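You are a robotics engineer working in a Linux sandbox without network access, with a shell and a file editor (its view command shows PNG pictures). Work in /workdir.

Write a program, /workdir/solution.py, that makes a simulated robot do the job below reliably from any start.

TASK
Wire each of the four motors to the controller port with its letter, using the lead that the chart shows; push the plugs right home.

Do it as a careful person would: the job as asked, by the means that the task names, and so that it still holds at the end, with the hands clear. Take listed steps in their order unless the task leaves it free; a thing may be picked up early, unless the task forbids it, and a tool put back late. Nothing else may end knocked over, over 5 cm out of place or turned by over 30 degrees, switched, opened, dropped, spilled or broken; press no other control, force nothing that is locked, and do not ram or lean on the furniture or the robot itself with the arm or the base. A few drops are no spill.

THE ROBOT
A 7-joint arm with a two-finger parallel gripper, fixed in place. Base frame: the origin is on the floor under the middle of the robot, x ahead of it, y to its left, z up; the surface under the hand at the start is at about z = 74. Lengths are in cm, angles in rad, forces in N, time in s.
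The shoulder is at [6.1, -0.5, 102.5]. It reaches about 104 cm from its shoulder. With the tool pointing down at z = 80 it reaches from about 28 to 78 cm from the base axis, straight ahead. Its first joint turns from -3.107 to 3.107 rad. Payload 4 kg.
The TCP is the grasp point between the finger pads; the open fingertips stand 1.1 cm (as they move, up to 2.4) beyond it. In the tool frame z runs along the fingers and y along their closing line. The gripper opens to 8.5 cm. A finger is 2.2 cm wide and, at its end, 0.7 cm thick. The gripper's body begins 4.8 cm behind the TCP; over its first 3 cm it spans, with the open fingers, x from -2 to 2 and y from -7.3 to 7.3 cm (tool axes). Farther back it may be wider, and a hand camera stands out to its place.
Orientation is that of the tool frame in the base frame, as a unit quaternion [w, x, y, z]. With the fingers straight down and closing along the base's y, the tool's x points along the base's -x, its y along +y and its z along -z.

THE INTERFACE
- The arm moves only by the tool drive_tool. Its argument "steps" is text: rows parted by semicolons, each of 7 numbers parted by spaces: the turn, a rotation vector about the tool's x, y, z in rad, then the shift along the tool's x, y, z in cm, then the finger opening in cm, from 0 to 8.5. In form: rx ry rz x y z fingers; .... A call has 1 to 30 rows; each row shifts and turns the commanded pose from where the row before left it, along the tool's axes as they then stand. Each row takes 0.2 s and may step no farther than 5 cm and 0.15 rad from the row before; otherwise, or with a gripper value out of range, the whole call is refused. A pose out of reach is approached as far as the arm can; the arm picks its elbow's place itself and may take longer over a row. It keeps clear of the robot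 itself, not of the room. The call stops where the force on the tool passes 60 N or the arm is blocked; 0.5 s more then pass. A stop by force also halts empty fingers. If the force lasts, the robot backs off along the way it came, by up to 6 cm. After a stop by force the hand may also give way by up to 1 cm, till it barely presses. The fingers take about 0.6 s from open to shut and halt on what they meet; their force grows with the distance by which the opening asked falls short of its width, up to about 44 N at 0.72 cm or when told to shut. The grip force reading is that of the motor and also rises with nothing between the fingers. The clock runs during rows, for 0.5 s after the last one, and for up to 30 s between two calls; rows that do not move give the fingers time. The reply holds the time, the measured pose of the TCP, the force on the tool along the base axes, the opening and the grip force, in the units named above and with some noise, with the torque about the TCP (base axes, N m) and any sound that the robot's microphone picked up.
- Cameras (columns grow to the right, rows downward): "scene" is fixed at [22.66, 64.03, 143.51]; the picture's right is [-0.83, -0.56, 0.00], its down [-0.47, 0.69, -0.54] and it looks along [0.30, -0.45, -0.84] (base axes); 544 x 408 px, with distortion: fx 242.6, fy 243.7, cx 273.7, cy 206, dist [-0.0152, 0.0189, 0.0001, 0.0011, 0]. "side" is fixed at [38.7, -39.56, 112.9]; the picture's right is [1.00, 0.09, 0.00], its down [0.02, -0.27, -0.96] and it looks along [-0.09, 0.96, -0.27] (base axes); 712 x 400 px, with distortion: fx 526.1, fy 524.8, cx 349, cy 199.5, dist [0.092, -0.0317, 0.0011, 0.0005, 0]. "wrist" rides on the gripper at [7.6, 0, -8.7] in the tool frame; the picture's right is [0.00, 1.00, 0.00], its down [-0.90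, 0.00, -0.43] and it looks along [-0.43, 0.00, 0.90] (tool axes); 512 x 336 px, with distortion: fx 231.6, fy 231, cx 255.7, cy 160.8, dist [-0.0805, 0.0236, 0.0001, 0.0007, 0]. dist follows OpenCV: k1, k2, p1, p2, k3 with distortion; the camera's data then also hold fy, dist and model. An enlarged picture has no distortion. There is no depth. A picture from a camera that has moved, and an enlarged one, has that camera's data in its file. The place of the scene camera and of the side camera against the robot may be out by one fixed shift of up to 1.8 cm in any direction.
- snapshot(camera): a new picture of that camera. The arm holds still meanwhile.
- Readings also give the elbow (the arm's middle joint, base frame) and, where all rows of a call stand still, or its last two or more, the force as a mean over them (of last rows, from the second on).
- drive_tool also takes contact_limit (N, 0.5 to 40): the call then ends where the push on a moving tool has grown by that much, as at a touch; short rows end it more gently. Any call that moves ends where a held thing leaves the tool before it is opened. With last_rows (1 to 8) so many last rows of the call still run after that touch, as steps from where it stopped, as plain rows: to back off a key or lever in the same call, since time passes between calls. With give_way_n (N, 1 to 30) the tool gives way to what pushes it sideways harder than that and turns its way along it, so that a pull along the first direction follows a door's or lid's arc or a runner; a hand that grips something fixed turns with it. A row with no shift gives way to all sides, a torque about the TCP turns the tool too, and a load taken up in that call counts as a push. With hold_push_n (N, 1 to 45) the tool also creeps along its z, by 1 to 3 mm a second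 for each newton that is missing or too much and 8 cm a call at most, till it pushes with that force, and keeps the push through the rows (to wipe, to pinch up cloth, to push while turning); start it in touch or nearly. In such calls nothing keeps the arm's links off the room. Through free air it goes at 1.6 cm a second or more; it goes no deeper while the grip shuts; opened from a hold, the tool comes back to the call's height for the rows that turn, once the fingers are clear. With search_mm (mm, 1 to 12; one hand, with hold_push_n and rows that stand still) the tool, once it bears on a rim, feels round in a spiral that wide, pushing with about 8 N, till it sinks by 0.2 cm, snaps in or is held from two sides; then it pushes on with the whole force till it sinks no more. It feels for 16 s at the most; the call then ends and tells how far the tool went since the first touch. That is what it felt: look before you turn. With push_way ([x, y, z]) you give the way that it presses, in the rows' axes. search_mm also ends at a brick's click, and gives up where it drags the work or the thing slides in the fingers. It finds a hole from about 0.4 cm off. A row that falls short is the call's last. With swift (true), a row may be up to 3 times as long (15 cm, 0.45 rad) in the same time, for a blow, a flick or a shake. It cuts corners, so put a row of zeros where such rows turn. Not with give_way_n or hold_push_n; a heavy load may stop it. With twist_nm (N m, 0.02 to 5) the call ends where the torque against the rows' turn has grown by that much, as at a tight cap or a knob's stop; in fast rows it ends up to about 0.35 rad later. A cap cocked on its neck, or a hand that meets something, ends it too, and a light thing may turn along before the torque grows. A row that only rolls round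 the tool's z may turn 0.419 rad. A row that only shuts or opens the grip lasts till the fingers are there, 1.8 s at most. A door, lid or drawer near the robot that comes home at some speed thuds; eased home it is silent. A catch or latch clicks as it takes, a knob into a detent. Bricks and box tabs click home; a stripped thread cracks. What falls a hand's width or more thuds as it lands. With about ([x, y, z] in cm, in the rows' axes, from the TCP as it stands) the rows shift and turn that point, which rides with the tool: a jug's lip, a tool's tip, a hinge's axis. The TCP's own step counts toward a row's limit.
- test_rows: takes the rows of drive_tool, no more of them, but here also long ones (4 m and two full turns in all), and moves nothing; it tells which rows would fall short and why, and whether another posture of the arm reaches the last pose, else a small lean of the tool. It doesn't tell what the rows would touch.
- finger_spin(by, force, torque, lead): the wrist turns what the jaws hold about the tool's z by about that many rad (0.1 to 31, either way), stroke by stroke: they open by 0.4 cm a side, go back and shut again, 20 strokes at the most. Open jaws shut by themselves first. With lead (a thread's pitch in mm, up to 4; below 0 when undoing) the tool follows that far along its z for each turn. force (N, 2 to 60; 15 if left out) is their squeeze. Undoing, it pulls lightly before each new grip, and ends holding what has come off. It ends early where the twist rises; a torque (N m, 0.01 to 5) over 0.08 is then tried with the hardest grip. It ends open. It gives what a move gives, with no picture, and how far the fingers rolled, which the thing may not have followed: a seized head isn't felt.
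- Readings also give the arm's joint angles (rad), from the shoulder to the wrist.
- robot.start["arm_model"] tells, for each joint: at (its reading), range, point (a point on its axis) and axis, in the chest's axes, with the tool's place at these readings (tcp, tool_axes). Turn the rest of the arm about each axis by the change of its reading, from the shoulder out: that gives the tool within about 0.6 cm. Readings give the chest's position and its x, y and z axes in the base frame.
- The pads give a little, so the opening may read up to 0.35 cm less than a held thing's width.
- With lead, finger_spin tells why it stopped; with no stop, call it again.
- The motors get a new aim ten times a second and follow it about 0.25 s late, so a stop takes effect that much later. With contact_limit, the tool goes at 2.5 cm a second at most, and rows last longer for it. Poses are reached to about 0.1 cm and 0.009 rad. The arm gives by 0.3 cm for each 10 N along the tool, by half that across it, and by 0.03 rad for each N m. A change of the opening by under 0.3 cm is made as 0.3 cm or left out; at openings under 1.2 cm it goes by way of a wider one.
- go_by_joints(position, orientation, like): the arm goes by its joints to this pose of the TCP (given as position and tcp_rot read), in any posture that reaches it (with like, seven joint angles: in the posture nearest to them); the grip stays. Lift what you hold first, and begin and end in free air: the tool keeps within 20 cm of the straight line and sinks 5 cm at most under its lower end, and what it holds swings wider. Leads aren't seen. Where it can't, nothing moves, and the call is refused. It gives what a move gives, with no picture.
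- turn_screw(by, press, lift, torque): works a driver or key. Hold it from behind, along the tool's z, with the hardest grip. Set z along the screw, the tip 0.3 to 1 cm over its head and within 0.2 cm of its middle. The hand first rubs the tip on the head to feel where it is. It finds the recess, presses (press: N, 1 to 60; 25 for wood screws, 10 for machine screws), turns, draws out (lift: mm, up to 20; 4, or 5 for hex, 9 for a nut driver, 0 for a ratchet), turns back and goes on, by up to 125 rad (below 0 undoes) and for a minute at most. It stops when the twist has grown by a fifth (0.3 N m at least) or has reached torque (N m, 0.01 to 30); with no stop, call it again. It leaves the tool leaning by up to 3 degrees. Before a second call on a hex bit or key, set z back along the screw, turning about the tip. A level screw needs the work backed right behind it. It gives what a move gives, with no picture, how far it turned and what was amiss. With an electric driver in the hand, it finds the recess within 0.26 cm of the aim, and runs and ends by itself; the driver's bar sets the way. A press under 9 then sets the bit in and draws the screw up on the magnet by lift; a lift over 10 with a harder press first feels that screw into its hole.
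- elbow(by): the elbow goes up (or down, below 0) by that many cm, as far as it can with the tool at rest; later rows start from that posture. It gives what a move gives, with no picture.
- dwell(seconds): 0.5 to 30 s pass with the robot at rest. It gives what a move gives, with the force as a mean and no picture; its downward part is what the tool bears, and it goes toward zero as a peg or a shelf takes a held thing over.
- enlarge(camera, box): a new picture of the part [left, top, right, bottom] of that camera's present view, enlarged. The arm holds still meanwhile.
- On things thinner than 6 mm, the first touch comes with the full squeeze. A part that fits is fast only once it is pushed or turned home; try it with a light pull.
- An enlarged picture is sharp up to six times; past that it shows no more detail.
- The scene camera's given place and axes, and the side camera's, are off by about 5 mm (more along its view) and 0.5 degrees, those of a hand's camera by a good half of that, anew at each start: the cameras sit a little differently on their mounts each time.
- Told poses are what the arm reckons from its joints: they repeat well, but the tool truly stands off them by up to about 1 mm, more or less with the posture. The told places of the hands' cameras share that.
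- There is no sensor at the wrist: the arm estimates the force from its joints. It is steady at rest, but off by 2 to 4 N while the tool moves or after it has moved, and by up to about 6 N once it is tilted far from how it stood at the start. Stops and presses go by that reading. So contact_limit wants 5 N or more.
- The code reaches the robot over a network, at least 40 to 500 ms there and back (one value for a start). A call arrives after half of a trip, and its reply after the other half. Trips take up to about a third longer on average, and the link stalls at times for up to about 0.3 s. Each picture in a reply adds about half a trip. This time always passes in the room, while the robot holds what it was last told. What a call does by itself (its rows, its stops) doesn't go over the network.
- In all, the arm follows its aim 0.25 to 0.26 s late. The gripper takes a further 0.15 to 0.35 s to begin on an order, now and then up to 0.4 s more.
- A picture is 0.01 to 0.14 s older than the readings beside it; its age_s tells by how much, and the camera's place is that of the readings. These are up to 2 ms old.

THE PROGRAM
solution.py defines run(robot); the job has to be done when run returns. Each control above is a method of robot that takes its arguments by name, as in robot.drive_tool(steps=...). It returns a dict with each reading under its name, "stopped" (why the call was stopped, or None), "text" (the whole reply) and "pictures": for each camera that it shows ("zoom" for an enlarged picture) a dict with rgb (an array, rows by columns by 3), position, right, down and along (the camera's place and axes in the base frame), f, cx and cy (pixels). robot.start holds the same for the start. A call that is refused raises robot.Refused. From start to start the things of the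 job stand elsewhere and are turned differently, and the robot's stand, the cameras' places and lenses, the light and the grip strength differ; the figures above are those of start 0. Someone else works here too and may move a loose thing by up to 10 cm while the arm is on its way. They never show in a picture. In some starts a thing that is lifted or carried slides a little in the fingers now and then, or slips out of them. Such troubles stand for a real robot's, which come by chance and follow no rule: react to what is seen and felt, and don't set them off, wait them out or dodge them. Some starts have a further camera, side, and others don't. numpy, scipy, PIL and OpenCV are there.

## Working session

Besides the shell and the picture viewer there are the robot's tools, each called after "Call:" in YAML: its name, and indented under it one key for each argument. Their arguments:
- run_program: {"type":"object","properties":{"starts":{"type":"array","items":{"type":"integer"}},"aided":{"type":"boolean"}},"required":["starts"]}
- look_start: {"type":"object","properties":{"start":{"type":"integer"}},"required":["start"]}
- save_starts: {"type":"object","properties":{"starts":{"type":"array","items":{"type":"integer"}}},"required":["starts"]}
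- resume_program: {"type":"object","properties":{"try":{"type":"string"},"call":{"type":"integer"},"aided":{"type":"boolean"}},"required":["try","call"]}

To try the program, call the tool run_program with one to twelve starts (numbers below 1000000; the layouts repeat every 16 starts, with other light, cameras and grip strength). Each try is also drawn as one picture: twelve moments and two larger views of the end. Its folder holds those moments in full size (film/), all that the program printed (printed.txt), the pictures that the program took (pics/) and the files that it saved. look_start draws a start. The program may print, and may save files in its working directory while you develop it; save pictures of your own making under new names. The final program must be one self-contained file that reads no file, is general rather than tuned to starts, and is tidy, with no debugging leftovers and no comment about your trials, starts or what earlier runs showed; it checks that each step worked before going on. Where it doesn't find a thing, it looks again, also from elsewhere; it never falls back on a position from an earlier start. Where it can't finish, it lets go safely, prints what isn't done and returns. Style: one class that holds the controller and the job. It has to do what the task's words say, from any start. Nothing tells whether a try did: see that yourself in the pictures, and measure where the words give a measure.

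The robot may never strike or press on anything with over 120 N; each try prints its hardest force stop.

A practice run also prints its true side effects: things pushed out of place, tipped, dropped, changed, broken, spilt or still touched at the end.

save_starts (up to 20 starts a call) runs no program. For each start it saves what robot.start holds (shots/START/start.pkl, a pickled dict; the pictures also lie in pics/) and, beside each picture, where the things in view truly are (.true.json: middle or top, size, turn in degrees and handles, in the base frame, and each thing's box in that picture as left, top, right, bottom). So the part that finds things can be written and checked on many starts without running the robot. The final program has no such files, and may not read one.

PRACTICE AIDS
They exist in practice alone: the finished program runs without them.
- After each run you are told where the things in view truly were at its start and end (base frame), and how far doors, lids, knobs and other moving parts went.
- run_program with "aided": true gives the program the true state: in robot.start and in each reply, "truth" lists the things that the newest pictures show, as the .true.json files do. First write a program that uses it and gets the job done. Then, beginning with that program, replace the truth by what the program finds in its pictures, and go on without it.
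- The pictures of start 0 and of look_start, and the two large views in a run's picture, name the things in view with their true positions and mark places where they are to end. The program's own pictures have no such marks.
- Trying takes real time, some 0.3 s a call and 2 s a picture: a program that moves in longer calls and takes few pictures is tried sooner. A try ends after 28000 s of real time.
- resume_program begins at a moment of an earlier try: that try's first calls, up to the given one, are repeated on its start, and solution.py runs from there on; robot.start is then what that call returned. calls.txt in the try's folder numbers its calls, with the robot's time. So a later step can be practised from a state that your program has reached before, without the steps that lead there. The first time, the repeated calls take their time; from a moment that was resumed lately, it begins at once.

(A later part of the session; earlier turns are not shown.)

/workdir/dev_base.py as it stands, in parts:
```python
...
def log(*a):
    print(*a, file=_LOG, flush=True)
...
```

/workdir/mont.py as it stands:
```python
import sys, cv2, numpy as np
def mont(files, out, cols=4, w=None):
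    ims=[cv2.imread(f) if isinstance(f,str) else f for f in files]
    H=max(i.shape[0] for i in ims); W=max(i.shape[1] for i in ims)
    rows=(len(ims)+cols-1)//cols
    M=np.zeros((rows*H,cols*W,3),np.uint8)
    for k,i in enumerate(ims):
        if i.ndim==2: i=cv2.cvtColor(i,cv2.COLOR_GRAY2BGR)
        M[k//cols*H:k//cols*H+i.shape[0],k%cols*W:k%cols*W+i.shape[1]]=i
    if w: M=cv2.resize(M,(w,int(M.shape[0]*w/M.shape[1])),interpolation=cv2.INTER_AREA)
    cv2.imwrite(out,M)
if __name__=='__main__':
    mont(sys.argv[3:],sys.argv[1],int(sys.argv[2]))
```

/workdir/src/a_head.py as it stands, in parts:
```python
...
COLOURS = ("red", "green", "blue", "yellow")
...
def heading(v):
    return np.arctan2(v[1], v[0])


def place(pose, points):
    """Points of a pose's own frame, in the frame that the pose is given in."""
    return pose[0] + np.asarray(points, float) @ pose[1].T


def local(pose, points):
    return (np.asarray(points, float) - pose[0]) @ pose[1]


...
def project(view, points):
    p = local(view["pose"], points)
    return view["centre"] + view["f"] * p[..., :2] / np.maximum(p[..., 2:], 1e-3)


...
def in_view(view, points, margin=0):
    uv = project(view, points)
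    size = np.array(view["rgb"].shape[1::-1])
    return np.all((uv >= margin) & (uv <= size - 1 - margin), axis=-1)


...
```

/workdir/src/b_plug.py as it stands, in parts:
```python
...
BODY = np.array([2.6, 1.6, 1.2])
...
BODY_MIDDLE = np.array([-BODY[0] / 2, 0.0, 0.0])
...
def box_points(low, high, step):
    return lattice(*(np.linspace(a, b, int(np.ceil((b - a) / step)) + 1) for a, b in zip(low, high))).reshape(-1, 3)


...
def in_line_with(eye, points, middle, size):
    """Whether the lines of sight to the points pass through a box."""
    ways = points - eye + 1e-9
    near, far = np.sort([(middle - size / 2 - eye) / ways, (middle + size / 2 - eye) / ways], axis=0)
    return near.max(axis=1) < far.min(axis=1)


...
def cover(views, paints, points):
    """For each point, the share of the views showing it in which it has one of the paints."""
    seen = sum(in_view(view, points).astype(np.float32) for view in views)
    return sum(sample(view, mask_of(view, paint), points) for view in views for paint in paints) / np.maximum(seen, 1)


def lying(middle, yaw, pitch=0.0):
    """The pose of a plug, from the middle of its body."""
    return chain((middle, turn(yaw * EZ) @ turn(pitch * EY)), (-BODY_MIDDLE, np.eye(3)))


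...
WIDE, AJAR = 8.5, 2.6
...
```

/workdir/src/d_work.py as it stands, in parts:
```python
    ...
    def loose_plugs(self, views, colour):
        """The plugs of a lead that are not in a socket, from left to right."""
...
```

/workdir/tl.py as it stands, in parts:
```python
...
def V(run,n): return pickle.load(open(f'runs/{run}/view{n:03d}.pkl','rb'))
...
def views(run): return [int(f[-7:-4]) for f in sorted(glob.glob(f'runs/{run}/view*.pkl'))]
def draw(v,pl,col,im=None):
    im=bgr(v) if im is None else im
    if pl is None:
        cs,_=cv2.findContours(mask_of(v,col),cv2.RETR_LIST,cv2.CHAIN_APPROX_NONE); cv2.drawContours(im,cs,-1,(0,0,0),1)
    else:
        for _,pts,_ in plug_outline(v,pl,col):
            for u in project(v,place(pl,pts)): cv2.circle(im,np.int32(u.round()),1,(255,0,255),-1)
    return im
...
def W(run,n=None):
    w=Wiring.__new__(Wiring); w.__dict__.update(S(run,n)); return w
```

```bash
cd /workdir && cat src/d_work.py src/z_run.py; cat dev_base.py dev_t2.py tl.py build.sh vw.py
```

```text
    # ------------------------------------------------------------------------ choosing a plug

    def survey(self, x=-12.0, y=0.0):
        """Two views that together show the bench in front of the rail."""
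        self.opening = WIDE
        self.travel(self.over_rail(x, y, 31))
        height, width = self.lens["rgb"].shape[:2]
        return [self.enlarge("wrist", (left * width, 0, (left + 0.54) * width, 0.64 * height)) for left in (0, 0.46)]

    def filled(self, colour):
        return [index for index in self.pairs[colour] if index in self.home]

    def empty(self, colour):
        return [index for index in self.pairs[colour] if index not in self.home]

    def loose_plugs(self, views, colour):
        """The plugs of a lead that are not in a socket, from left to right."""
        plugs = spot_plugs(views, colour, self.rail, *BENCH_GRID)
        eye = views[0]["pose"][0]
        for index in self.filled(colour):
            way = unit(place(self.sockets[index], BODY_MIDDLE) - eye)
            plugs = [p for p in plugs if np.linalg.norm(np.cross(place(p, BODY_MIDDLE) - eye, way)) > 1.3]
        return sorted(plugs[:len(self.empty(colour))], key=lambda plug: -local(self.rail, plug[0])[1])

    def is_clear(self, hand):
        """Whether the hand can come down to a pose without meeting the rail or a seated plug."""
        x, y, z = local(self.rail, place(hand, hand_hull(AJAR))).T
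        beside = np.abs(y) < 29.5
        top = np.select([x > 5, beside & (x > 0.9), beside & (x > -0.25), beside & (x > -0.8)], [30, 9.0, 7.2, 1.5])
        for index in self.home:
            top = np.maximum(top, 5.0 * ((x > -4.5) & (np.abs(y - SOCKETS[index, 1]) < 1.0)))
        return bool(np.all(z > top - 0.3))

    @staticmethod
    def crowding(views, colour, plug):
        """The share of a plug's top and of the fingers' room beside it that other things take up."""
        level = lying(place(plug, BODY_MIDDLE), heading(plug[1][:, 0]))
        others = [c for c in COLOURS if c != colour]
        shares = [cover(views, others, place(level, box_points([-2.5, -0.7, 0.7], [-0.1, 0.7, 0.7], 0.1))).mean()]
        for paints, inner in ((others, 0.9), ([colour], 1.6)):
            for side in (-1, 1):
                room = box_points([-2.7, inner, -0.3], [-0.3, AJAR / 2 + 0.85, -0.3], 0.1) * [1, side, 1]
                shares.append(cover(views, paints, place(level, room)).mean())
        return max(shares)

    def options(self, views, colour):
        """For each loose plug of a lead: how much speaks against going on with it, its pose and its socket."""
        sockets, plugs = self.empty(colour), self.loose_plugs(views, colour)
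        places = [local(self.rail, plug[0])[1] for plug in plugs]
        cost = 2.5 * self.setbacks[colour] + 2 * (len(sockets) - 1) + 4 * (len(sockets) - len(plugs))
        if len(plugs) == 1:
            sockets = [min(sockets, key=lambda index: abs(SOCKETS[index, 1] - places[0]))]
        trip = np.mean([SOCKETS[index, 1] - y for index, y in zip(sockets, places)] or [0])
        for side, (index, plug) in enumerate(zip(sockets, plugs)):
            trails = len(plugs) == 2 and (trip > 0) == (side == 1)
            awkward = not (34 < np.linalg.norm(plug[0][:2]) < 82 and self.is_clear(grasp_of(plug, LEANS[0])))
            crowded = min(6, 60 * self.crowding(views, colour, plug))
            yield cost + (0.03 + 0.06 * trails) * abs(trip) + 6 * awkward + crowded, plug, index

    def choose(self):
        """The lead, the plug and the socket to go on with; no plug and socket if none is seen."""
        unfinished = sorted(filter(self.empty, COLOURS), key=self.setbacks.get)
        best = np.inf, unfinished[0], None, None
        for spot in ((-12, 0), (-14, 24), (-14, -24), (-22, 0)):
            views = self.survey(*spot)
            options = [(cost, colour, *rest) for colour in unfinished for cost, *rest in self.options(views, colour)]
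            for option in options:
                if option[0] < best[0]:
                    best, self.overview = option, views
            if best[0] < 5 or len(options) == len(SOCKETS) - len(self.home):
                break
        return best[1:]

    def free_spots(self, colour):
        """Places in front of the rail that a loose plug of a lead can reach, and the room around each."""
        xs, ys = np.arange(-24, -1, 0.2), np.arange(-40, 40, 0.2)
        cells = place(self.rail, lattice(xs, ys, [BODY[2] / 2])[:, :, 0])
        taken = cover(self.overview, [c for c in COLOURS if c != colour], cells) > 0.3
        room = 0.2 * cv2.distanceTransform(np.uint8(~taken), cv2.DIST_L2, 5)
        usable = (np.abs(xs + 12.5) < 4.5)[:, None] & (np.abs(ys) < 32)
        for index in self.filled(colour):
            usable &= np.abs(np.linalg.norm(cells - self.sockets[index][0], axis=2) - 19) < 8
        return cells[usable], np.minimum(room[usable], 4.0)

    # ------------------------------------------------------------------------ taking a plug

    def before(self, index, gap, rise=0.0):
        """The pose of a plug whose tip stands off a socket."""
        return chain(self.sockets[index], (np.array([-TIP[0] - gap, 0, rise]), np.eye(3)))

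    def carry_path(self, plug, index):
        """The poses through which a plug goes from where it lies to a little way before a socket."""
        back = max(0.0, local(self.rail, plug[0])[0] + 4) * self.rail[1][:, 0]
        return [shifted(plug, (BENCH_Z + CARRY_Z - plug[0][2]) * EZ - back),
                self.before(index, 3.5, CARRY_Z - SOCKETS[index, 2]), self.before(index, 1.8)]

    def plan(self, plug, index):
        """The lean with which the arm can take the plug and bring it home, or None."""
        level = lying(place(plug, BODY_MIDDLE), heading(plug[1][:, 0]))
        leans = [lean for lean in LEANS if self.is_clear(grasp_of(plug, lean))]
        swing = wrap(heading(plug[1][:, 0]) - heading(plug[0]))
        for posture in {self.posture: 0, int(swing < 0): 0} if leans else ():
            if posture != self.posture:
                self.take_posture(posture)
            for lean in leans:
                grasp = grasp_of(plug, lean)
                hand = chain(inverse(level), grasp)
                path = [chain(pose, hand) for pose in (*self.carry_path(level, index), self.before(index, -2.0))]
                if self.can_reach(shifted(grasp, 9 * EZ), grasp, *path):
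                    return lean
        return None

    def look_down_on(self, point, radius):
        return self.look_at(point + box_points([-radius, -radius, 0], [radius, radius, 0], 99))

    def measure_plug(self, colour, plug, lean):
        """A loose plug's pose from two close looks, and how crowded it lies; None if it isn't there."""
        middle = place(plug, BODY_MIDDLE)
        self.travel(shifted(grasp_of(plug, lean), 11 * EZ + 2 * plug[1][:, 0]))
        views = [self.look_down_on(middle, 4.2)]
        span = np.arange(-5, 5, 0.05)
        found = spot_plugs(views, colour, (np.array([*middle[:2], BENCH_Z]), np.eye(3)), span, span)
        if not found:
            return None
        closest = min(found, key=lambda p: np.linalg.norm(place(p, BODY_MIDDLE) - middle))
        if closest[1][:, 0] @ plug[1][:, 0] < 0.85:
            return None
        plug, _ = fit_plug(views, colour, closest, [0.5, 0.5, 0.1, 0.2, 0.05, 0.3])
        crowding = self.crowding(views, colour, plug)
        if crowding > CROWDED or not self.is_clear(grasp_of(plug, lean)):
            return plug, 1.0
        self.move(shifted(grasp_of(plug, lean), 4.5 * EZ))
        views.append(self.look_down_on(place(plug, BODY_MIDDLE), 2.3))
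        plug, quality = fit_plug(views, colour, plug, [0.5, 0.5, 0.4, 0.3, 0.15, 0.2])
        return (plug, crowding) if quality > 0.3 else None

    def look_at_held(self, held, beyond=0.0):
        corners = box_points([-BODY[0] - 0.5, -1, -0.8], [TIP[0] + beyond, 1, 0.6], 99)
        return self.look_at(place(chain(self.hand, held), corners))

    @staticmethod
    def held_in(view, colour, held, spread, reaches=(0.4, 0.25, 0.12, 0.08)):
        """The gripped plug's pose in the hand as the view shows it, and the share of its outline seen."""
        plug, quality = fit_plug([view], colour, chain(view["hand"], held), spread, reaches, gripped=True)
        return chain(inverse(view["hand"]), plug), quality

    def come_down(self, pose):
        """Lowers the open hand to a pose, unless it meets something first."""
        if self.move(shifted(pose, EZ), step=0.5, contact_limit=8):
            self.settle(pose, 0.12, step=0.25, contact_limit=8)
        return self.is_at(pose, 0.3, 0.04)

    def take(self, colour, plug, lean):
        """Grips a plug; gives its pose in the hand, or None with the hand open and clear again."""
        if self.come_down(grasp_of(plug, lean)):
            self.set_fingers(0.0)
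            if abs(self.reading["width"] - BODY[1]) < 0.15:
                square = lying(place(plug, BODY_MIDDLE), yaw_of(self.hand[1]), np.arcsin(-plug[1][2, 0]))
                held = chain(inverse(self.hand), square)
                held, quality = self.held_in(self.look_at_held(held), colour, held, (0.3, 0.4, 0.05, 0.002, 0.02, 0.01))
                if quality > 0.4 and is_sound(held):
                    return held
        self.let_go()
        return None

    def let_go(self):
        self.set_fingers(AJAR)
        self.move(shifted(self.hand, 7 * EZ), step=1.5)

    def is_holding(self):
        return abs(self.reading["width"] - BODY[1]) < 0.25

    def still_held(self, view, colour, held):
        """The plug's pose in the hand after any slip, or None if it can't be made out."""
        options = [self.held_in(view, colour, held, (0.02, 0.05, 0.02, 0.002, 0.01, 0.01), (0.08,)),
                   self.held_in(view, colour, held, (0.3, 0.05, 0.3, 0.002, 0.2, 0.01), (0.7, 0.4, 0.2, 0.1, 0.08))]
        held, quality = options[options[1][1] > options[0][1] + 0.08]
        return held if quality > 0.4 else None

    def put_down(self, colour, held):
        """Lays the held plug on a free part of the bench and lets go."""
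        if self.is_holding():
            spots, room = self.free_spots(colour)
            middle = place(chain(self.hand, held), BODY_MIDDLE)
            spot = spots[np.argmax(room - 0.15 * np.linalg.norm(spots - middle, axis=1))]
            back = max(0.0, local(self.rail, middle)[0] + 4.5) * self.rail[1][:, 0]
            above = shifted(self.hand, spot - middle + (CARRY_Z - 2) * EZ)
            self.move(shifted(self.hand, -back), step=0.3, contact_limit=30)
            self.move(shifted(self.hand, (above[0][2] - self.hand[0][2]) * EZ), above, step=2, contact_limit=SNAG)
            drop = place(chain(self.hand, held), BODY_MIDDLE)[2] - spot[2] - 0.15
            self.move(shifted(self.hand, -drop * EZ), step=0.4, contact_limit=8)
        self.let_go()

    # ------------------------------------------------------------------------ freeing a plug

    def cable_hand(self, grip):
        """The hand's pose for a grip on a cable, or None if the hand has no room there."""
        yaw = heading(grip[1][:, 0])
        yaw += np.pi * (grip[1][:, 0] @ self.rail[1][:, 0] < 0)
        hand = np.array([*grip[0][:2], BENCH_Z + FINGER_END + 0.08]), hand_down(yaw)
        return hand if local(self.rail, hand[0])[0] > -23 and self.is_clear(hand) else None

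    def grip_cable(self, colour, grips):
        """Grips the cable at the first of the places where that works."""
        tried = []
        for grip in grips:
            hand = self.cable_hand(grip)
            if len(tried) > 5 or hand is None or any(np.linalg.norm(grip[0] - other) < 2 for other in tried):
                continue
            tried.append(grip[0])
            if not self.can_reach(shifted(hand, 9 * EZ), hand):
                continue
            self.opening = AJAR - 0.4
            self.travel(shifted(hand, 9 * EZ))
            span = np.arange(-2.5, 2.5, 0.05)
            close = cable_grips([self.look_down_on(grip[0], 4)], colour, shifted(grip, -0.25 * EZ), span, span)
            hand = close and self.cable_hand(min(close, key=lambda other: np.linalg.norm(other[0] - grip[0])))
            if hand and self.move(shifted(hand, 5 * EZ)):
                if self.come_down(hand):
                    self.set_fingers(0.0)
                    if 0.1 < self.reading["width"] < 0.6:
                        return True
                self.let_go()
        return False

    def tug(self, colour, plug):
        """Draws a plug that can't be taken where it is, or isn't seen, into the open by its cable."""
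        if plug is None:
            self.overview = self.survey()
        ends = [self.sockets[index][0] for index in self.filled(colour)]
        grips = [grip for grip in cable_grips(self.overview, colour, self.rail, *BENCH_GRID)
                 if all(np.linalg.norm(grip[0] - end) > 11 for end in ends)]
        if not grips:
            return
        if plug is None:
            anchor = ends[0] if ends else place(self.rail, [-12, 0, 0])
            stuck = root = max((grip[0] for grip in grips), key=lambda point: np.linalg.norm(point - anchor))
        else:
            stuck, root = place(plug, BODY_MIDDLE), place(plug, -(BODY[0] + SLEEVE + 2) * EX)
        if not self.grip_cable(colour, sorted(grips, key=lambda grip: np.linalg.norm(grip[0] - root))):
            return
        spots, room = self.free_spots(colour)
        shifts = (spots - stuck) * [1, 1, 0]
        lengths = np.linalg.norm(shifts, axis=1)
        outward = unit((self.hand[0] - stuck) * [1, 1, 0] + 1e-6)
        over_bench = np.abs(local(self.rail, self.hand[0] + shifts)[:, 0] + 14) < 8
        shift = shifts[np.argmax(room - 0.12 * np.abs(lengths - 7) + 0.7 * shifts @ outward / (lengths + 1)
                                 + 3 * over_bench - 3 * (lengths < 3))]
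        start = self.hand
        self.move(shifted(start, 2 * EZ + 2.5 * outward * (plug is not None)), shifted(start, shift / 2 + 5.5 * EZ),
                  shifted(start, shift + 5 * EZ), step=2, contact_limit=SNAG)
        self.move(shifted(self.hand, (start[0][2] + 0.7 - self.hand[0][2]) * EZ), step=0.5, contact_limit=8)
        self.let_go()

    # ------------------------------------------------------------------------ plugging in

    def locate_socket(self, view, index):
        """Puts a socket's place right from a close view of it."""
        middle, rotation = self.sockets[index]
        found = find_socket(view, middle, rotation, index in MOTORS, 0.4)
        if found is not None:
            eye, way = view["pose"][0], unit(rays(view, found[0]))
            self.sockets[index] = eye + way * ((middle - eye) @ way), rotation

    def push(self, force):
        """Pushes the held plug straight into the socket, up to a force; tells whether it snapped in."""
        snaps = self.heard.count("snap")
        self.move(shifted(self.hand, 3.5 * self.rail[1][:, 0]), step=0.12, contact_limit=force)
        return self.heard.count("snap") > snaps

    def plug_in(self, colour, held, index):
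        """Lines the held plug up with a socket and pushes it home, or else lays it down."""
        for rise, force in PUSHES:
            self.move(chain(self.before(index, 1.8), inverse(held)), step=0.4, contact_limit=30)
            view = self.look_at_held(held, 2.6)
            seen = self.still_held(view, colour, held) if self.is_holding() else None
            held = seen or held
            if seen is None or not is_sound(held):
                break
            self.locate_socket(view, index)
            self.settle(chain(self.before(index, 0.35, rise), inverse(held)), 0.05, step=0.4, contact_limit=SNAG)
            snapped = self.push(force)
            gap = front_gap(self.look_at_held(held), colour, self.sockets[index])
            if snapped or (gap is not None and gap < 0.02):
                self.home[index] = colour
                self.let_go()
                return True
        self.put_down(colour, held)
        return False

    def connect(self, colour, plug, index):
        """Takes a loose plug to its socket, or else makes that easier; tells whether it went home."""
        lean = self.plan(plug, index)
        if lean is None:
            self.tug(colour, plug)
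            return False
        self.opening = AJAR
        measured = self.measure_plug(colour, plug, lean)
        held = measured and measured[1] < CROWDED and self.take(colour, measured[0], lean)
        if not held:
            if measured or self.setbacks[colour] % 3 == 2:
                self.tug(colour, measured[0] if measured else plug)
            return False
        path = [chain(pose, inverse(held)) for pose in self.carry_path(chain(self.hand, held), index)]
        if self.move(*path, step=2, contact_limit=SNAG):
            return self.plug_in(colour, held, index)
        self.put_down(colour, held)
        return False

    def inspect(self):
        """Looks at the seated plugs and pushes home any that stands out; tells whether all were in order."""
        self.heard.clear()
        faults = {}
        for group in (MOTORS[:2], PORTS, MOTORS[2:]):
            seated = [index for index in group if index in self.home]
            if seated:
                self.opening = WIDE
                self.travel(self.facing(place(self.rail, SOCKETS[list(group)].mean(axis=0)), 23, 0.0, 0.2))
                corners = box_points([-4, -1.5, 0], [1, 1.5, 0], 9)
                view = self.look_at(place(self.rail, SOCKETS[list(group), None] + corners))
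                gaps = {index: front_gap(view, self.home[index], self.sockets[index]) for index in seated}
                faults.update({index: gap for index, gap in gaps.items() if gap is None or gap > 0.2})
        for index, gap in faults.items():
            colour = self.home.pop(index)
            if gap is not None:
                plug = self.before(index, gap - TIP[0])
                self.opening = AJAR
                self.travel(shifted(grasp_of(plug, LEANS[0]), 4 * EZ))
                held = self.take(colour, plug, LEANS[0])
                if held:
                    self.plug_in(colour, held, index)
        return not faults

    # ------------------------------------------------------------------------ the job

    def wire_all(self):
        self.find_rail()
        self.measure_rail()
        self.read_chart()
        for _ in range(ROUNDS):
            if len(self.home) == len(SOCKETS) or "pop" in self.heard:
                if self.inspect() and len(self.home) == len(SOCKETS):
                    return
                continue
            colour, plug, index = self.choose()
            if plug is None:
                self.tug(colour, None)
            self.setbacks[colour] = 0 if plug and self.connect(colour, plug, index) else self.setbacks[colour] + 1
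        raise RuntimeError("no tries are left")

    def work(self):
        try:
            self.wire_all()
        except (RuntimeError, self.robot.Refused) as problem:
            unfinished = list(filter(self.empty, COLOURS)) if self.pairs else COLOURS
            print(f"Not finished: {problem}. Leads that are not wired: {', '.join(unfinished) or 'none'}.")
            self.let_go()
        if self.rail:
            self.travel(self.over_rail(-10, 0, 28))


def run(robot):
    Wiring(robot).work()

# ======================= development wrapper (not in the final file) =======================
import pickle, time, traceback
np.set_printoptions(precision=2, suppress=True, linewidth=200)
_LOG = open('log.txt', 'w')
def log(*a):
    print(*a, file=_LOG, flush=True)
class Spy:
    def __init__(s, r): s.r = r; s.start = r.start; s.Refused = r.Refused; s.n = 0; s.truth = r.start.get('truth'); s.pic = 0
    def __getattr__(s, name):
        def call(**kw):
            s.n += 1
            try: out = getattr(s.r, name)(**kw)
            except s.r.Refused as e:
                log('   #%d REFUSED' % s.n, name, e); raise
            if out.get('truth'): s.truth = out['truth']
            if name == 'test_rows':
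                if 'short' in out['text']: log('   #%d test' % s.n, out['text'][:170])
            elif name != 'enlarge':
                extra = [l for l in out['text'].split('\n') if not l.startswith(('clock', 'position', 'tcp_rot', 'force', 'mean force', 'torque', 'width', 'gripper_force', 'joint', 'elbow', 'chest', 'truth'))]
                if extra or out['stopped'] or VERBOSE: log('   #%d' % s.n, name[:5], out.get('clock'), out.get('position'), out.get('force'), out.get('width'), np.array(out.get('joint angles', [])), str(extra).replace('the force on the tool changed by as much as was asked', 'contact').split('; the comm')[0][:200])
            return out
        return call
VERBOSE = False
ROUNDS = 24
def ang(R): return np.degrees(Rotation.from_matrix(R).as_euler('ZYX')[::-1]).round(1)
class Dev(Wiring):
    def rp(self, pose):
        p = chain(inverse(self.rail), pose); return '%s rpy %s' % (place(p, BODY_MIDDLE), ang(p[1]))
    def enlarge(self, camera, box=None):
        v = super().enlarge(camera, box); v['n'] = self.robot.n
        pickle.dump({k: v[k] for k in ('rgb', 'pose', 'f', 'centre', 'hand', 'n') if k in v}, open('view%03d.pkl' % v['n'], 'wb')); return v
    def dump(self):
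        pickle.dump({k: v for k, v in self.__dict__.items() if k not in ('robot', 'overview', 'reading', 'lens')}, open('state%03d.pkl' % self.robot.n, 'wb'))
    def read_chart(self):
        super().read_chart(); log('rail', self.rail[0], ang(self.rail[1]), self.pairs); self.dump()
    def loose_plugs(self, views, colour):
        out = super().loose_plugs(views, colour); log('  #%d seen' % self.robot.n, colour, [np.array([*local(self.rail, place(p, BODY_MIDDLE))[:2], ang(self.rail[1].T @ p[1])[2]]).round(1).tolist() for p in out]); return out
    def connect(self, colour, plug, index):
        log('CONNECT #%d t=%s' % (self.robot.n, self.reading['clock']), colour, index, self.rp(plug)); self.dump(); self.story.append(colour[0] + str(index))
        ok = super().connect(colour, plug, index); log('  ->', 'OK' if ok else 'FAILED'); self.story[-1] += '' if ok else '!'; return ok
    def take_posture(self, p):
        super().take_posture(p); log('  posture', p, np.array(self.reading['joint angles'])); self.story[-1] += 'P'
    def plan(self, plug, index):
        out = super().plan(plug, index); log('  lean', out); self.story[-1] += '' if out is not None else '(noplan)'; return out
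    def measure_plug(self, colour, plug, lean):
        out = super().measure_plug(colour, plug, lean)
        log('  #%d measured' % self.robot.n, out and (self.rp(out[0]), round(float(out[1]), 2))); self.story[-1] += '(unseen)' if not out else '(crowd)' if out[1] > CROWDED else ''; return out
    def take(self, *a):
        out = super().take(*a); self.story[-1] += '' if out else '(notake)'; return out
    def held_in(self, view, colour, held, *a):
        out = super().held_in(view, colour, held, *a); log('  #%d held' % self.robot.n, out[0][0], ang(out[0][1] @ np.diag([-1, 1, -1])), 'q %.2f w %.2f' % (out[1], self.reading['width']), self.reading['gripper_force']); return out
    def locate_socket(self, view, index):
        old = self.sockets[index]; super().locate_socket(view, index); log('  socket', old is not self.sockets[index], local(old, self.sockets[index][0])); self.cur = index
    def still_held(self, view, colour, held):
        self.held = super().still_held(view, colour, held); return self.held
    def push(self, force):
        self.dump(); a = chain(inverse(self.sockets[self.cur]), chain(self.hand, self.held)); n = self.robot.n; ok = super().push(force)
        log('  #%d push' % n, force, 'from', a[0], ang(a[1]), 'to', local(self.sockets[self.cur], chain(self.hand, self.held)[0]), 'SNAP' if ok else 'stall'); self.story[-1] += '+' if ok else '-'; return ok
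    def put_down(self, *a):
        log('  #%d PUTDOWN w' % self.robot.n, self.reading['width']); self.story[-1] += '(down)' if self.is_holding() else '(lost)'; super().put_down(*a)
    def tug(self, colour, plug):
        log('  #%d TUG' % self.robot.n, colour, plug and self.rp(plug)); self.story[-1] += '(tug)'; self.dump(); super().tug(colour, plug); log('  #%d tug ends at' % self.robot.n, local(self.rail, self.hand[0]))
    def grip_cable(self, colour, grips):
        out = super().grip_cable(colour, grips); log('  #%d cable' % self.robot.n, len(grips), out, local(self.rail, self.hand[0]), self.reading['width']); self.story[-1] += '' if out else '(nocable)'; return out
    def inspect(self):
        log('INSPECT #%d' % self.robot.n); self.story.append('I'); out = super().inspect(); self.story[-1] += '' if out else '!'; return out
_fg = front_gap
def front_gap(*a):
    g = _fg(*a); log('  gap', g and round(g, 2)); return g
def run(robot):
    Dev.story = ['']
    w = Dev(Spy(robot))
    try: w.work(); w.enlarge('wrist')
    except Exception: log(traceback.format_exc()); print('CRASH')
    print(' '.join(w.story)); log('STORY', ' '.join(w.story))
import pickle,sys,time,glob
exec(open('src/a_head.py').read()); exec(open('src/b_plug.py').read())
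from mont import mont
np.set_printoptions(precision=2, suppress=True, linewidth=200)
def V(run,n): return pickle.load(open(f'runs/{run}/view{n:03d}.pkl','rb'))
def S(run,n=None):
    fs=sorted(glob.glob(f'runs/{run}/state*.pkl')); fs=[f for f in fs if n is None or int(f[-7:-4])<=n] or fs[:1]
    return pickle.load(open(fs[-1],'rb'))
def bgr(v): return v['rgb'][...,::-1].copy()
def views(run): return [int(f[-7:-4]) for f in sorted(glob.glob(f'runs/{run}/view*.pkl'))]
def draw(v,pl,col,im=None):
    im=bgr(v) if im is None else im
    if pl is None:
        cs,_=cv2.findContours(mask_of(v,col),cv2.RETR_LIST,cv2.CHAIN_APPROX_NONE); cv2.drawContours(im,cs,-1,(0,0,0),1)
    else:
        for _,pts,_ in plug_outline(v,pl,col):
            for u in project(v,place(pl,pts)): cv2.circle(im,np.int32(u.round()),1,(255,0,255),-1)
    return im
def ang(R): return np.degrees(Rotation.from_matrix(R).as_euler('ZYX')[::-1]).round(1)
def rough(v,col):
    c=on_plane(v,np.array(v['rgb'].shape[1::-1])/2,np.array([0,0,74.6]),EZ); span=np.arange(-5,5,.05)
    return min(spot_plugs([v],col,(np.array([*c[:2],74.]),np.eye(3)),span,span),key=lambda p:np.linalg.norm(p[0]-c))
exec(open('src/c_job.py').read()+open('src/d_work.py').read())
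def W(run,n=None):
    w=Wiring.__new__(Wiring); w.__dict__.update(S(run,n)); return w
#!/bin/sh
# ./build.sh [dev file]  -> solution.py
cd /workdir
if [ -n "$1" ]; then cat src/a_head.py src/b_plug.py src/c_job.py $(ls src/d_*.py 2>/dev/null) dev_base.py $1 > solution.py
else cat src/a_head.py src/b_plug.py src/c_job.py src/d_*.py src/z_run.py > solution.py; fi
python3 -c "import ast;ast.parse(open('solution.py').read())" && wc -l solution.py
# python3 vw.py run cols n n n ...
exec(open('tl.py').read())
run=sys.argv[1]; ims=[]
for n in sys.argv[3:]:
    if ':' in n: run,n=n.split(':')
    im=bgr(V(run,int(n))); im=cv2.resize(im,(512,336)); cv2.putText(im,n,(4,16),0,.55,(255,255,255),2); ims.append(im)
mont(ims,'v/a.png',int(sys.argv[2]))
```

```bash
cd /workdir && ls runs && grep -rn "heard" runs/011_start6/log.txt | head -3; grep -n "heard" -r runs/01*/printed.txt | head; cat > t_cr.py <<'E'
exec(open('tl.py').read())
run='011_start6'
w=W(run,35); vs=[V(run,34),V(run,35)]
ims=[]
for col in COLOURS:
    for p in w.loose_plugs(vs,col):
        level = lying(place(p, BODY_MIDDLE), heading(p[1][:, 0]))
        others=[c for c in COLOURS if c!=col]
        sh=[cover(vs, others, place(level, box_points([-2.5, -0.7, 0.7], [-0.1, 0.7, 0.7], 0.1))).mean()]
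        for paints, inner in ((others, 0.9), ([col], 1.6)):
            for side in (-1, 1):
                room = box_points([-2.7, inner, -0.3], [-0.3, AJAR / 2 + 0.85, -0.3], 0.1) * [1, side, 1]
                sh.append(cover(vs, paints, place(level, room)).mean())
        print(col, local(w.rail,place(p,BODY_MIDDLE)), np.array(sh))
        v=[v for v in vs if in_view(v,p[0],10)][0]
        im=draw(v,p,col); u=np.int32(project(v,place(p,BODY_MIDDLE)))
        im=cv2.copyMakeBorder(im,60,60,60,60,0)[u[1]:u[1]+120,u[0]:u[0]+120]
        ims.append(cv2.resize(im,(360,360)))
mont(ims,'v/a.png',4)
E
python3 t_cr.py
```

```text
002_start6
003_start6
004_start6
005_start6
006_start6
007_start6
008_start6
009_start0
009_start10
009_start6
010_start3
010_start6
011_start3
011_start6
012_start6
013_start6
014_start3
20:   #61 drive 118.8 [54.01, -23.5, 80.25] [-3.3, -0.8, -2.7] 1.6 [-1.1   0.96 -0.98  1.74 -2.11 -0.76 -0.32] ['heard: snap', "stopped in row 24: the force on the tool changed by as much as was asked; the commanded pose now lies on the row's line, as far along as the tool got"]
37:   #85 drive 166.2 [53.75, 25.49, 80.13] [5.5, -0.6, -5.9] 1.6 [ 0.12  0.86 -0.74  1.72 -2.07 -0.79 -1.41] ['heard: snap', "stopped in row 20: the force on the tool changed by as much as was asked; the commanded pose now lies on the row's line, as far along as the tool got"]
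86:   #147 drive 270.1 [53.96, -5.62, 80.3] [-2.3, -0.3, -3.6] 1.6 [-0.66  0.81 -0.82  1.89 -2.15 -0.67 -0.73] ['heard: snap', "stopped in row 24: the force on the tool changed by as much as was asked; the commanded pose now lies on the row's line, as far along as the tool got"]
runs/013_start6/printed.txt:3:1.32/27 1.32/25 1.31/22 1.31/20 1.30/16 1.30/12 1.29/10 1.29/6 1.28/4 1.28/0 1.27/-2 1.26/-6 1.26/-8 1.26/-10 1.15/-12 0.94/-11 0.22/-1['heard: pop'] 0.11/-2
red [-12.   16.8   0.6] [0. 0. 0. 0. 0.]
red [-10.6   6.    0.6] [0. 0. 0. 0. 0.]
green [-9.8 -4.   0.6] [0. 0. 0. 0. 0.]
green [ -8.4 -14.8   0.6] [0. 0. 0. 0. 0.]
blue [-5.2 31.8  0.6] [0. 0. 0. 0. 0.]
blue [-4.4 20.8  0.6] [0. 0. 0. 0. 0.]
yellow [-16.4 -16.8   0.6] [0.   0.   0.28 0.   0.  ]
yellow [-16.4 -27.4   0.6] [0.   0.   0.   0.23 0.  ]
```

View /workdir/v/a.png

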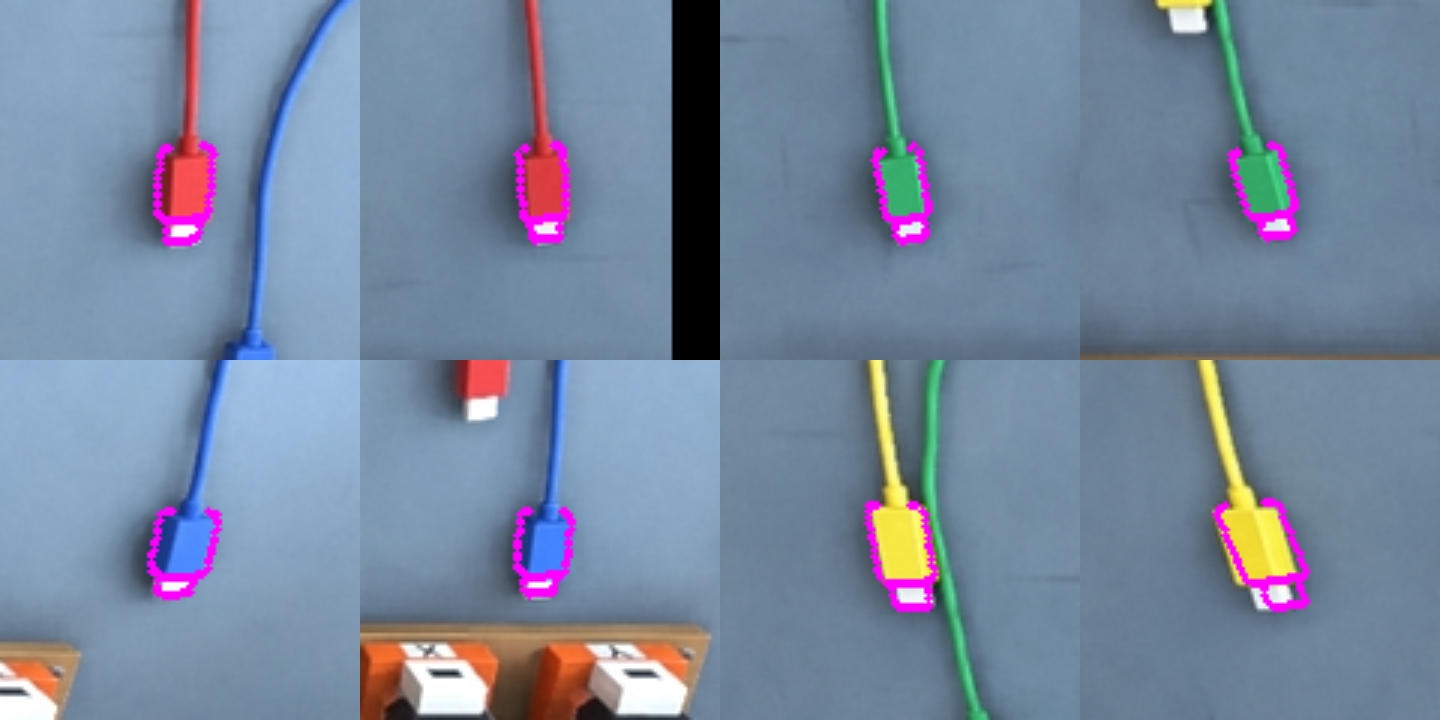

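```bash
cd /workdir && python3 - <<'E'
import re
s=open('src/d_work.py').read()
old=s[s.index("        for paints, inner in ((others, 0.9)"):s.index("        return max(shares)")]
new='''        eye = local(level, views[0]["pose"][0])
        for side in (-1, 1):
            room = box_points([-2.7, 0.9, -0.3], [-0.3, AJAR / 2 + 0.85, -0.3], 0.1) * [1, side, 1]
            apart = ~in_line_with(eye, room, BODY_MIDDLE, BODY + [3, 1.2, 0.4])
            shares.append(np.mean(cover(views, others, place(level, room))
                                  + apart * cover(views, [colour], place(level, room))))
'''
s=s.replace(old,new)
s=s.replace('''        for posture in {self.posture: 0, int(swing < 0): 0} if leans else ():
            if posture != self.posture:''','''        for posture in (self.posture, int(swing < 0)):
            if leans and posture != self.posture:''')
open('src/d_work.py','w').write(s)
s=open('dev_base.py').read()
if 'KEYS' not in s:
    s=s.replace("            if name == 'test_rows':","            if 'heard:' in out['text'] and not s.pic: s.pic = 1; log('KEYS', [k for k in out if k != 'truth'], repr(out.get('heard')))\n            if name == 'test_rows':")
open('dev_base.py','w').write(s)
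E
./build.sh dev_t2.py
```

```text
1247 solution.py
```

Call:
run_program:
  starts: [6,3]
  aided: true

```text
start 6: the program ran to its end; ended at 466 s after 260 calls; force stops 0; side effects: none; picture: runs/015_start6/film.png
truly, at the start (base frame, cm): blue lead middle [41.4, 26.8, 74.3]; blue plug middle [50.9, 33.1, 74.6], turned -85.0 degrees; blue plug middle [51.8, 22.1, 74.6], turned -85.0 degrees; red lead middle [35.0, 11.3, 74.3]; red plug middle [44.1, 18.1, 74.6], turned -83.0 degrees; red plug middle [45.6, 7.2, 74.6], turned -83.0 degrees; green lead middle [37.1, -9.3, 74.3]; green plug middle [46.4, -3.0, 74.6], turned -83.0 degrees; green plug middle [47.7, -13.9, 74.6], turned -83.0 degrees; yellow lead middle [29.8, -21.3, 74.3]; yellow plug middle [39.6, -15.7, 74.6], turned -90.0 degrees; yellow plug middle [39.7, -26.7, 74.6], turned -90.0 degrees; wiring chart middle [84.2, 1.3, 87.3], turned -87.0 degrees
truly, at the end (base frame, cm): blue lead middle [49.4, -9.2, 77.8]; blue plug middle [54.7, -1.2, 78.0], turned -89.0 degrees; blue plug middle [54.7, -23.5, 78.0], turned 89.0 degrees; red lead middle [47.8, 7.5, 77.5]; red plug middle [54.7, 17.5, 78.0], turned -88.0 degrees; red plug middle [54.6, 7.5, 78.0], turned -86.0 degrees; green lead middle [48.8, 11.1, 77.6]; green plug middle [54.7, 25.5, 78.0], turned -89.0 degrees; green plug middle [54.7, 3.2, 78.0], turned -88.0 degrees; yellow lead middle [45.0, -10.6, 76.0]; yellow plug middle [54.7, -5.6, 78.0], turned -90.0 degrees; yellow plug middle [54.7, -15.5, 78.0], turned -90.0 degrees; wiring chart middle [84.2, 1.3, 87.3], turned -87.0 degrees
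P r2+ r1+ g0+ g3+ y5+ y6+ b4+ b7(noplan)(tug)! b7(noplan)(tug)! b7(down)! b7+ I

start 3: the program ran to its end; ended at 525 s after 279 calls; force stops 1, the hardest at 62 N; side effects: none; picture: runs/015_start3/film.png
truly, at the start (base frame, cm): blue lead middle [24.9, 35.7, 74.3]; blue plug middle [25.7, 47.0, 74.6], turned -33.0 degrees; blue plug middle [34.9, 41.0, 74.6], turned -33.0 degrees; red lead middle [31.4, 43.4, 74.5]; red plug middle [31.7, 55.2, 74.6], turned -35.0 degrees; red plug middle [40.7, 48.9, 74.6], turned -35.0 degrees; green lead middle [45.9, 27.2, 74.3]; green plug middle [49.5, 37.9, 74.6], turned -48.0 degrees; green plug middle [56.9, 29.8, 74.6], turned -48.0 degrees; yellow lead middle [52.4, 12.3, 74.3]; yellow plug middle [54.7, 23.5, 74.6], turned -41.0 degrees; yellow plug middle [63.0, 16.3, 74.6], turned -41.0 degrees
truly, at the end (base frame, cm): blue lead middle [50.9, 29.5, 77.4]; blue plug middle [50.0, 41.3, 78.0], turned -47.0 degrees; blue plug middle [65.7, 25.6, 78.0], turned -49.0 degrees; red lead middle [37.1, 42.3, 75.9]; red plug middle [36.9, 54.5, 78.0], turned -42.0 degrees; red plug middle [43.9, 47.5, 77.9], turned -42.0 degrees; green lead middle [37.4, 46.1, 77.4]; green plug middle [31.2, 60.3, 78.0], turned -45.0 degrees; green plug middle [47.0, 44.5, 78.0], turned -44.0 degrees; yellow lead middle [48.3, 32.2, 76.6]; yellow plug middle [53.2, 38.3, 78.0], turned -46.0 degrees; yellow plug middle [60.2, 31.2, 77.9], turned -46.0 degrees; wiring chart middle [57.2, 68.2, 87.3], turned -40.0 degrees
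P r2+ r1+ y5+ y6+ b7(down)! b4+ b7(crowd)(tug)! b7+ g3(noplan)(tug)! g3+ g0(noplan)(tug)! g0+ I
```

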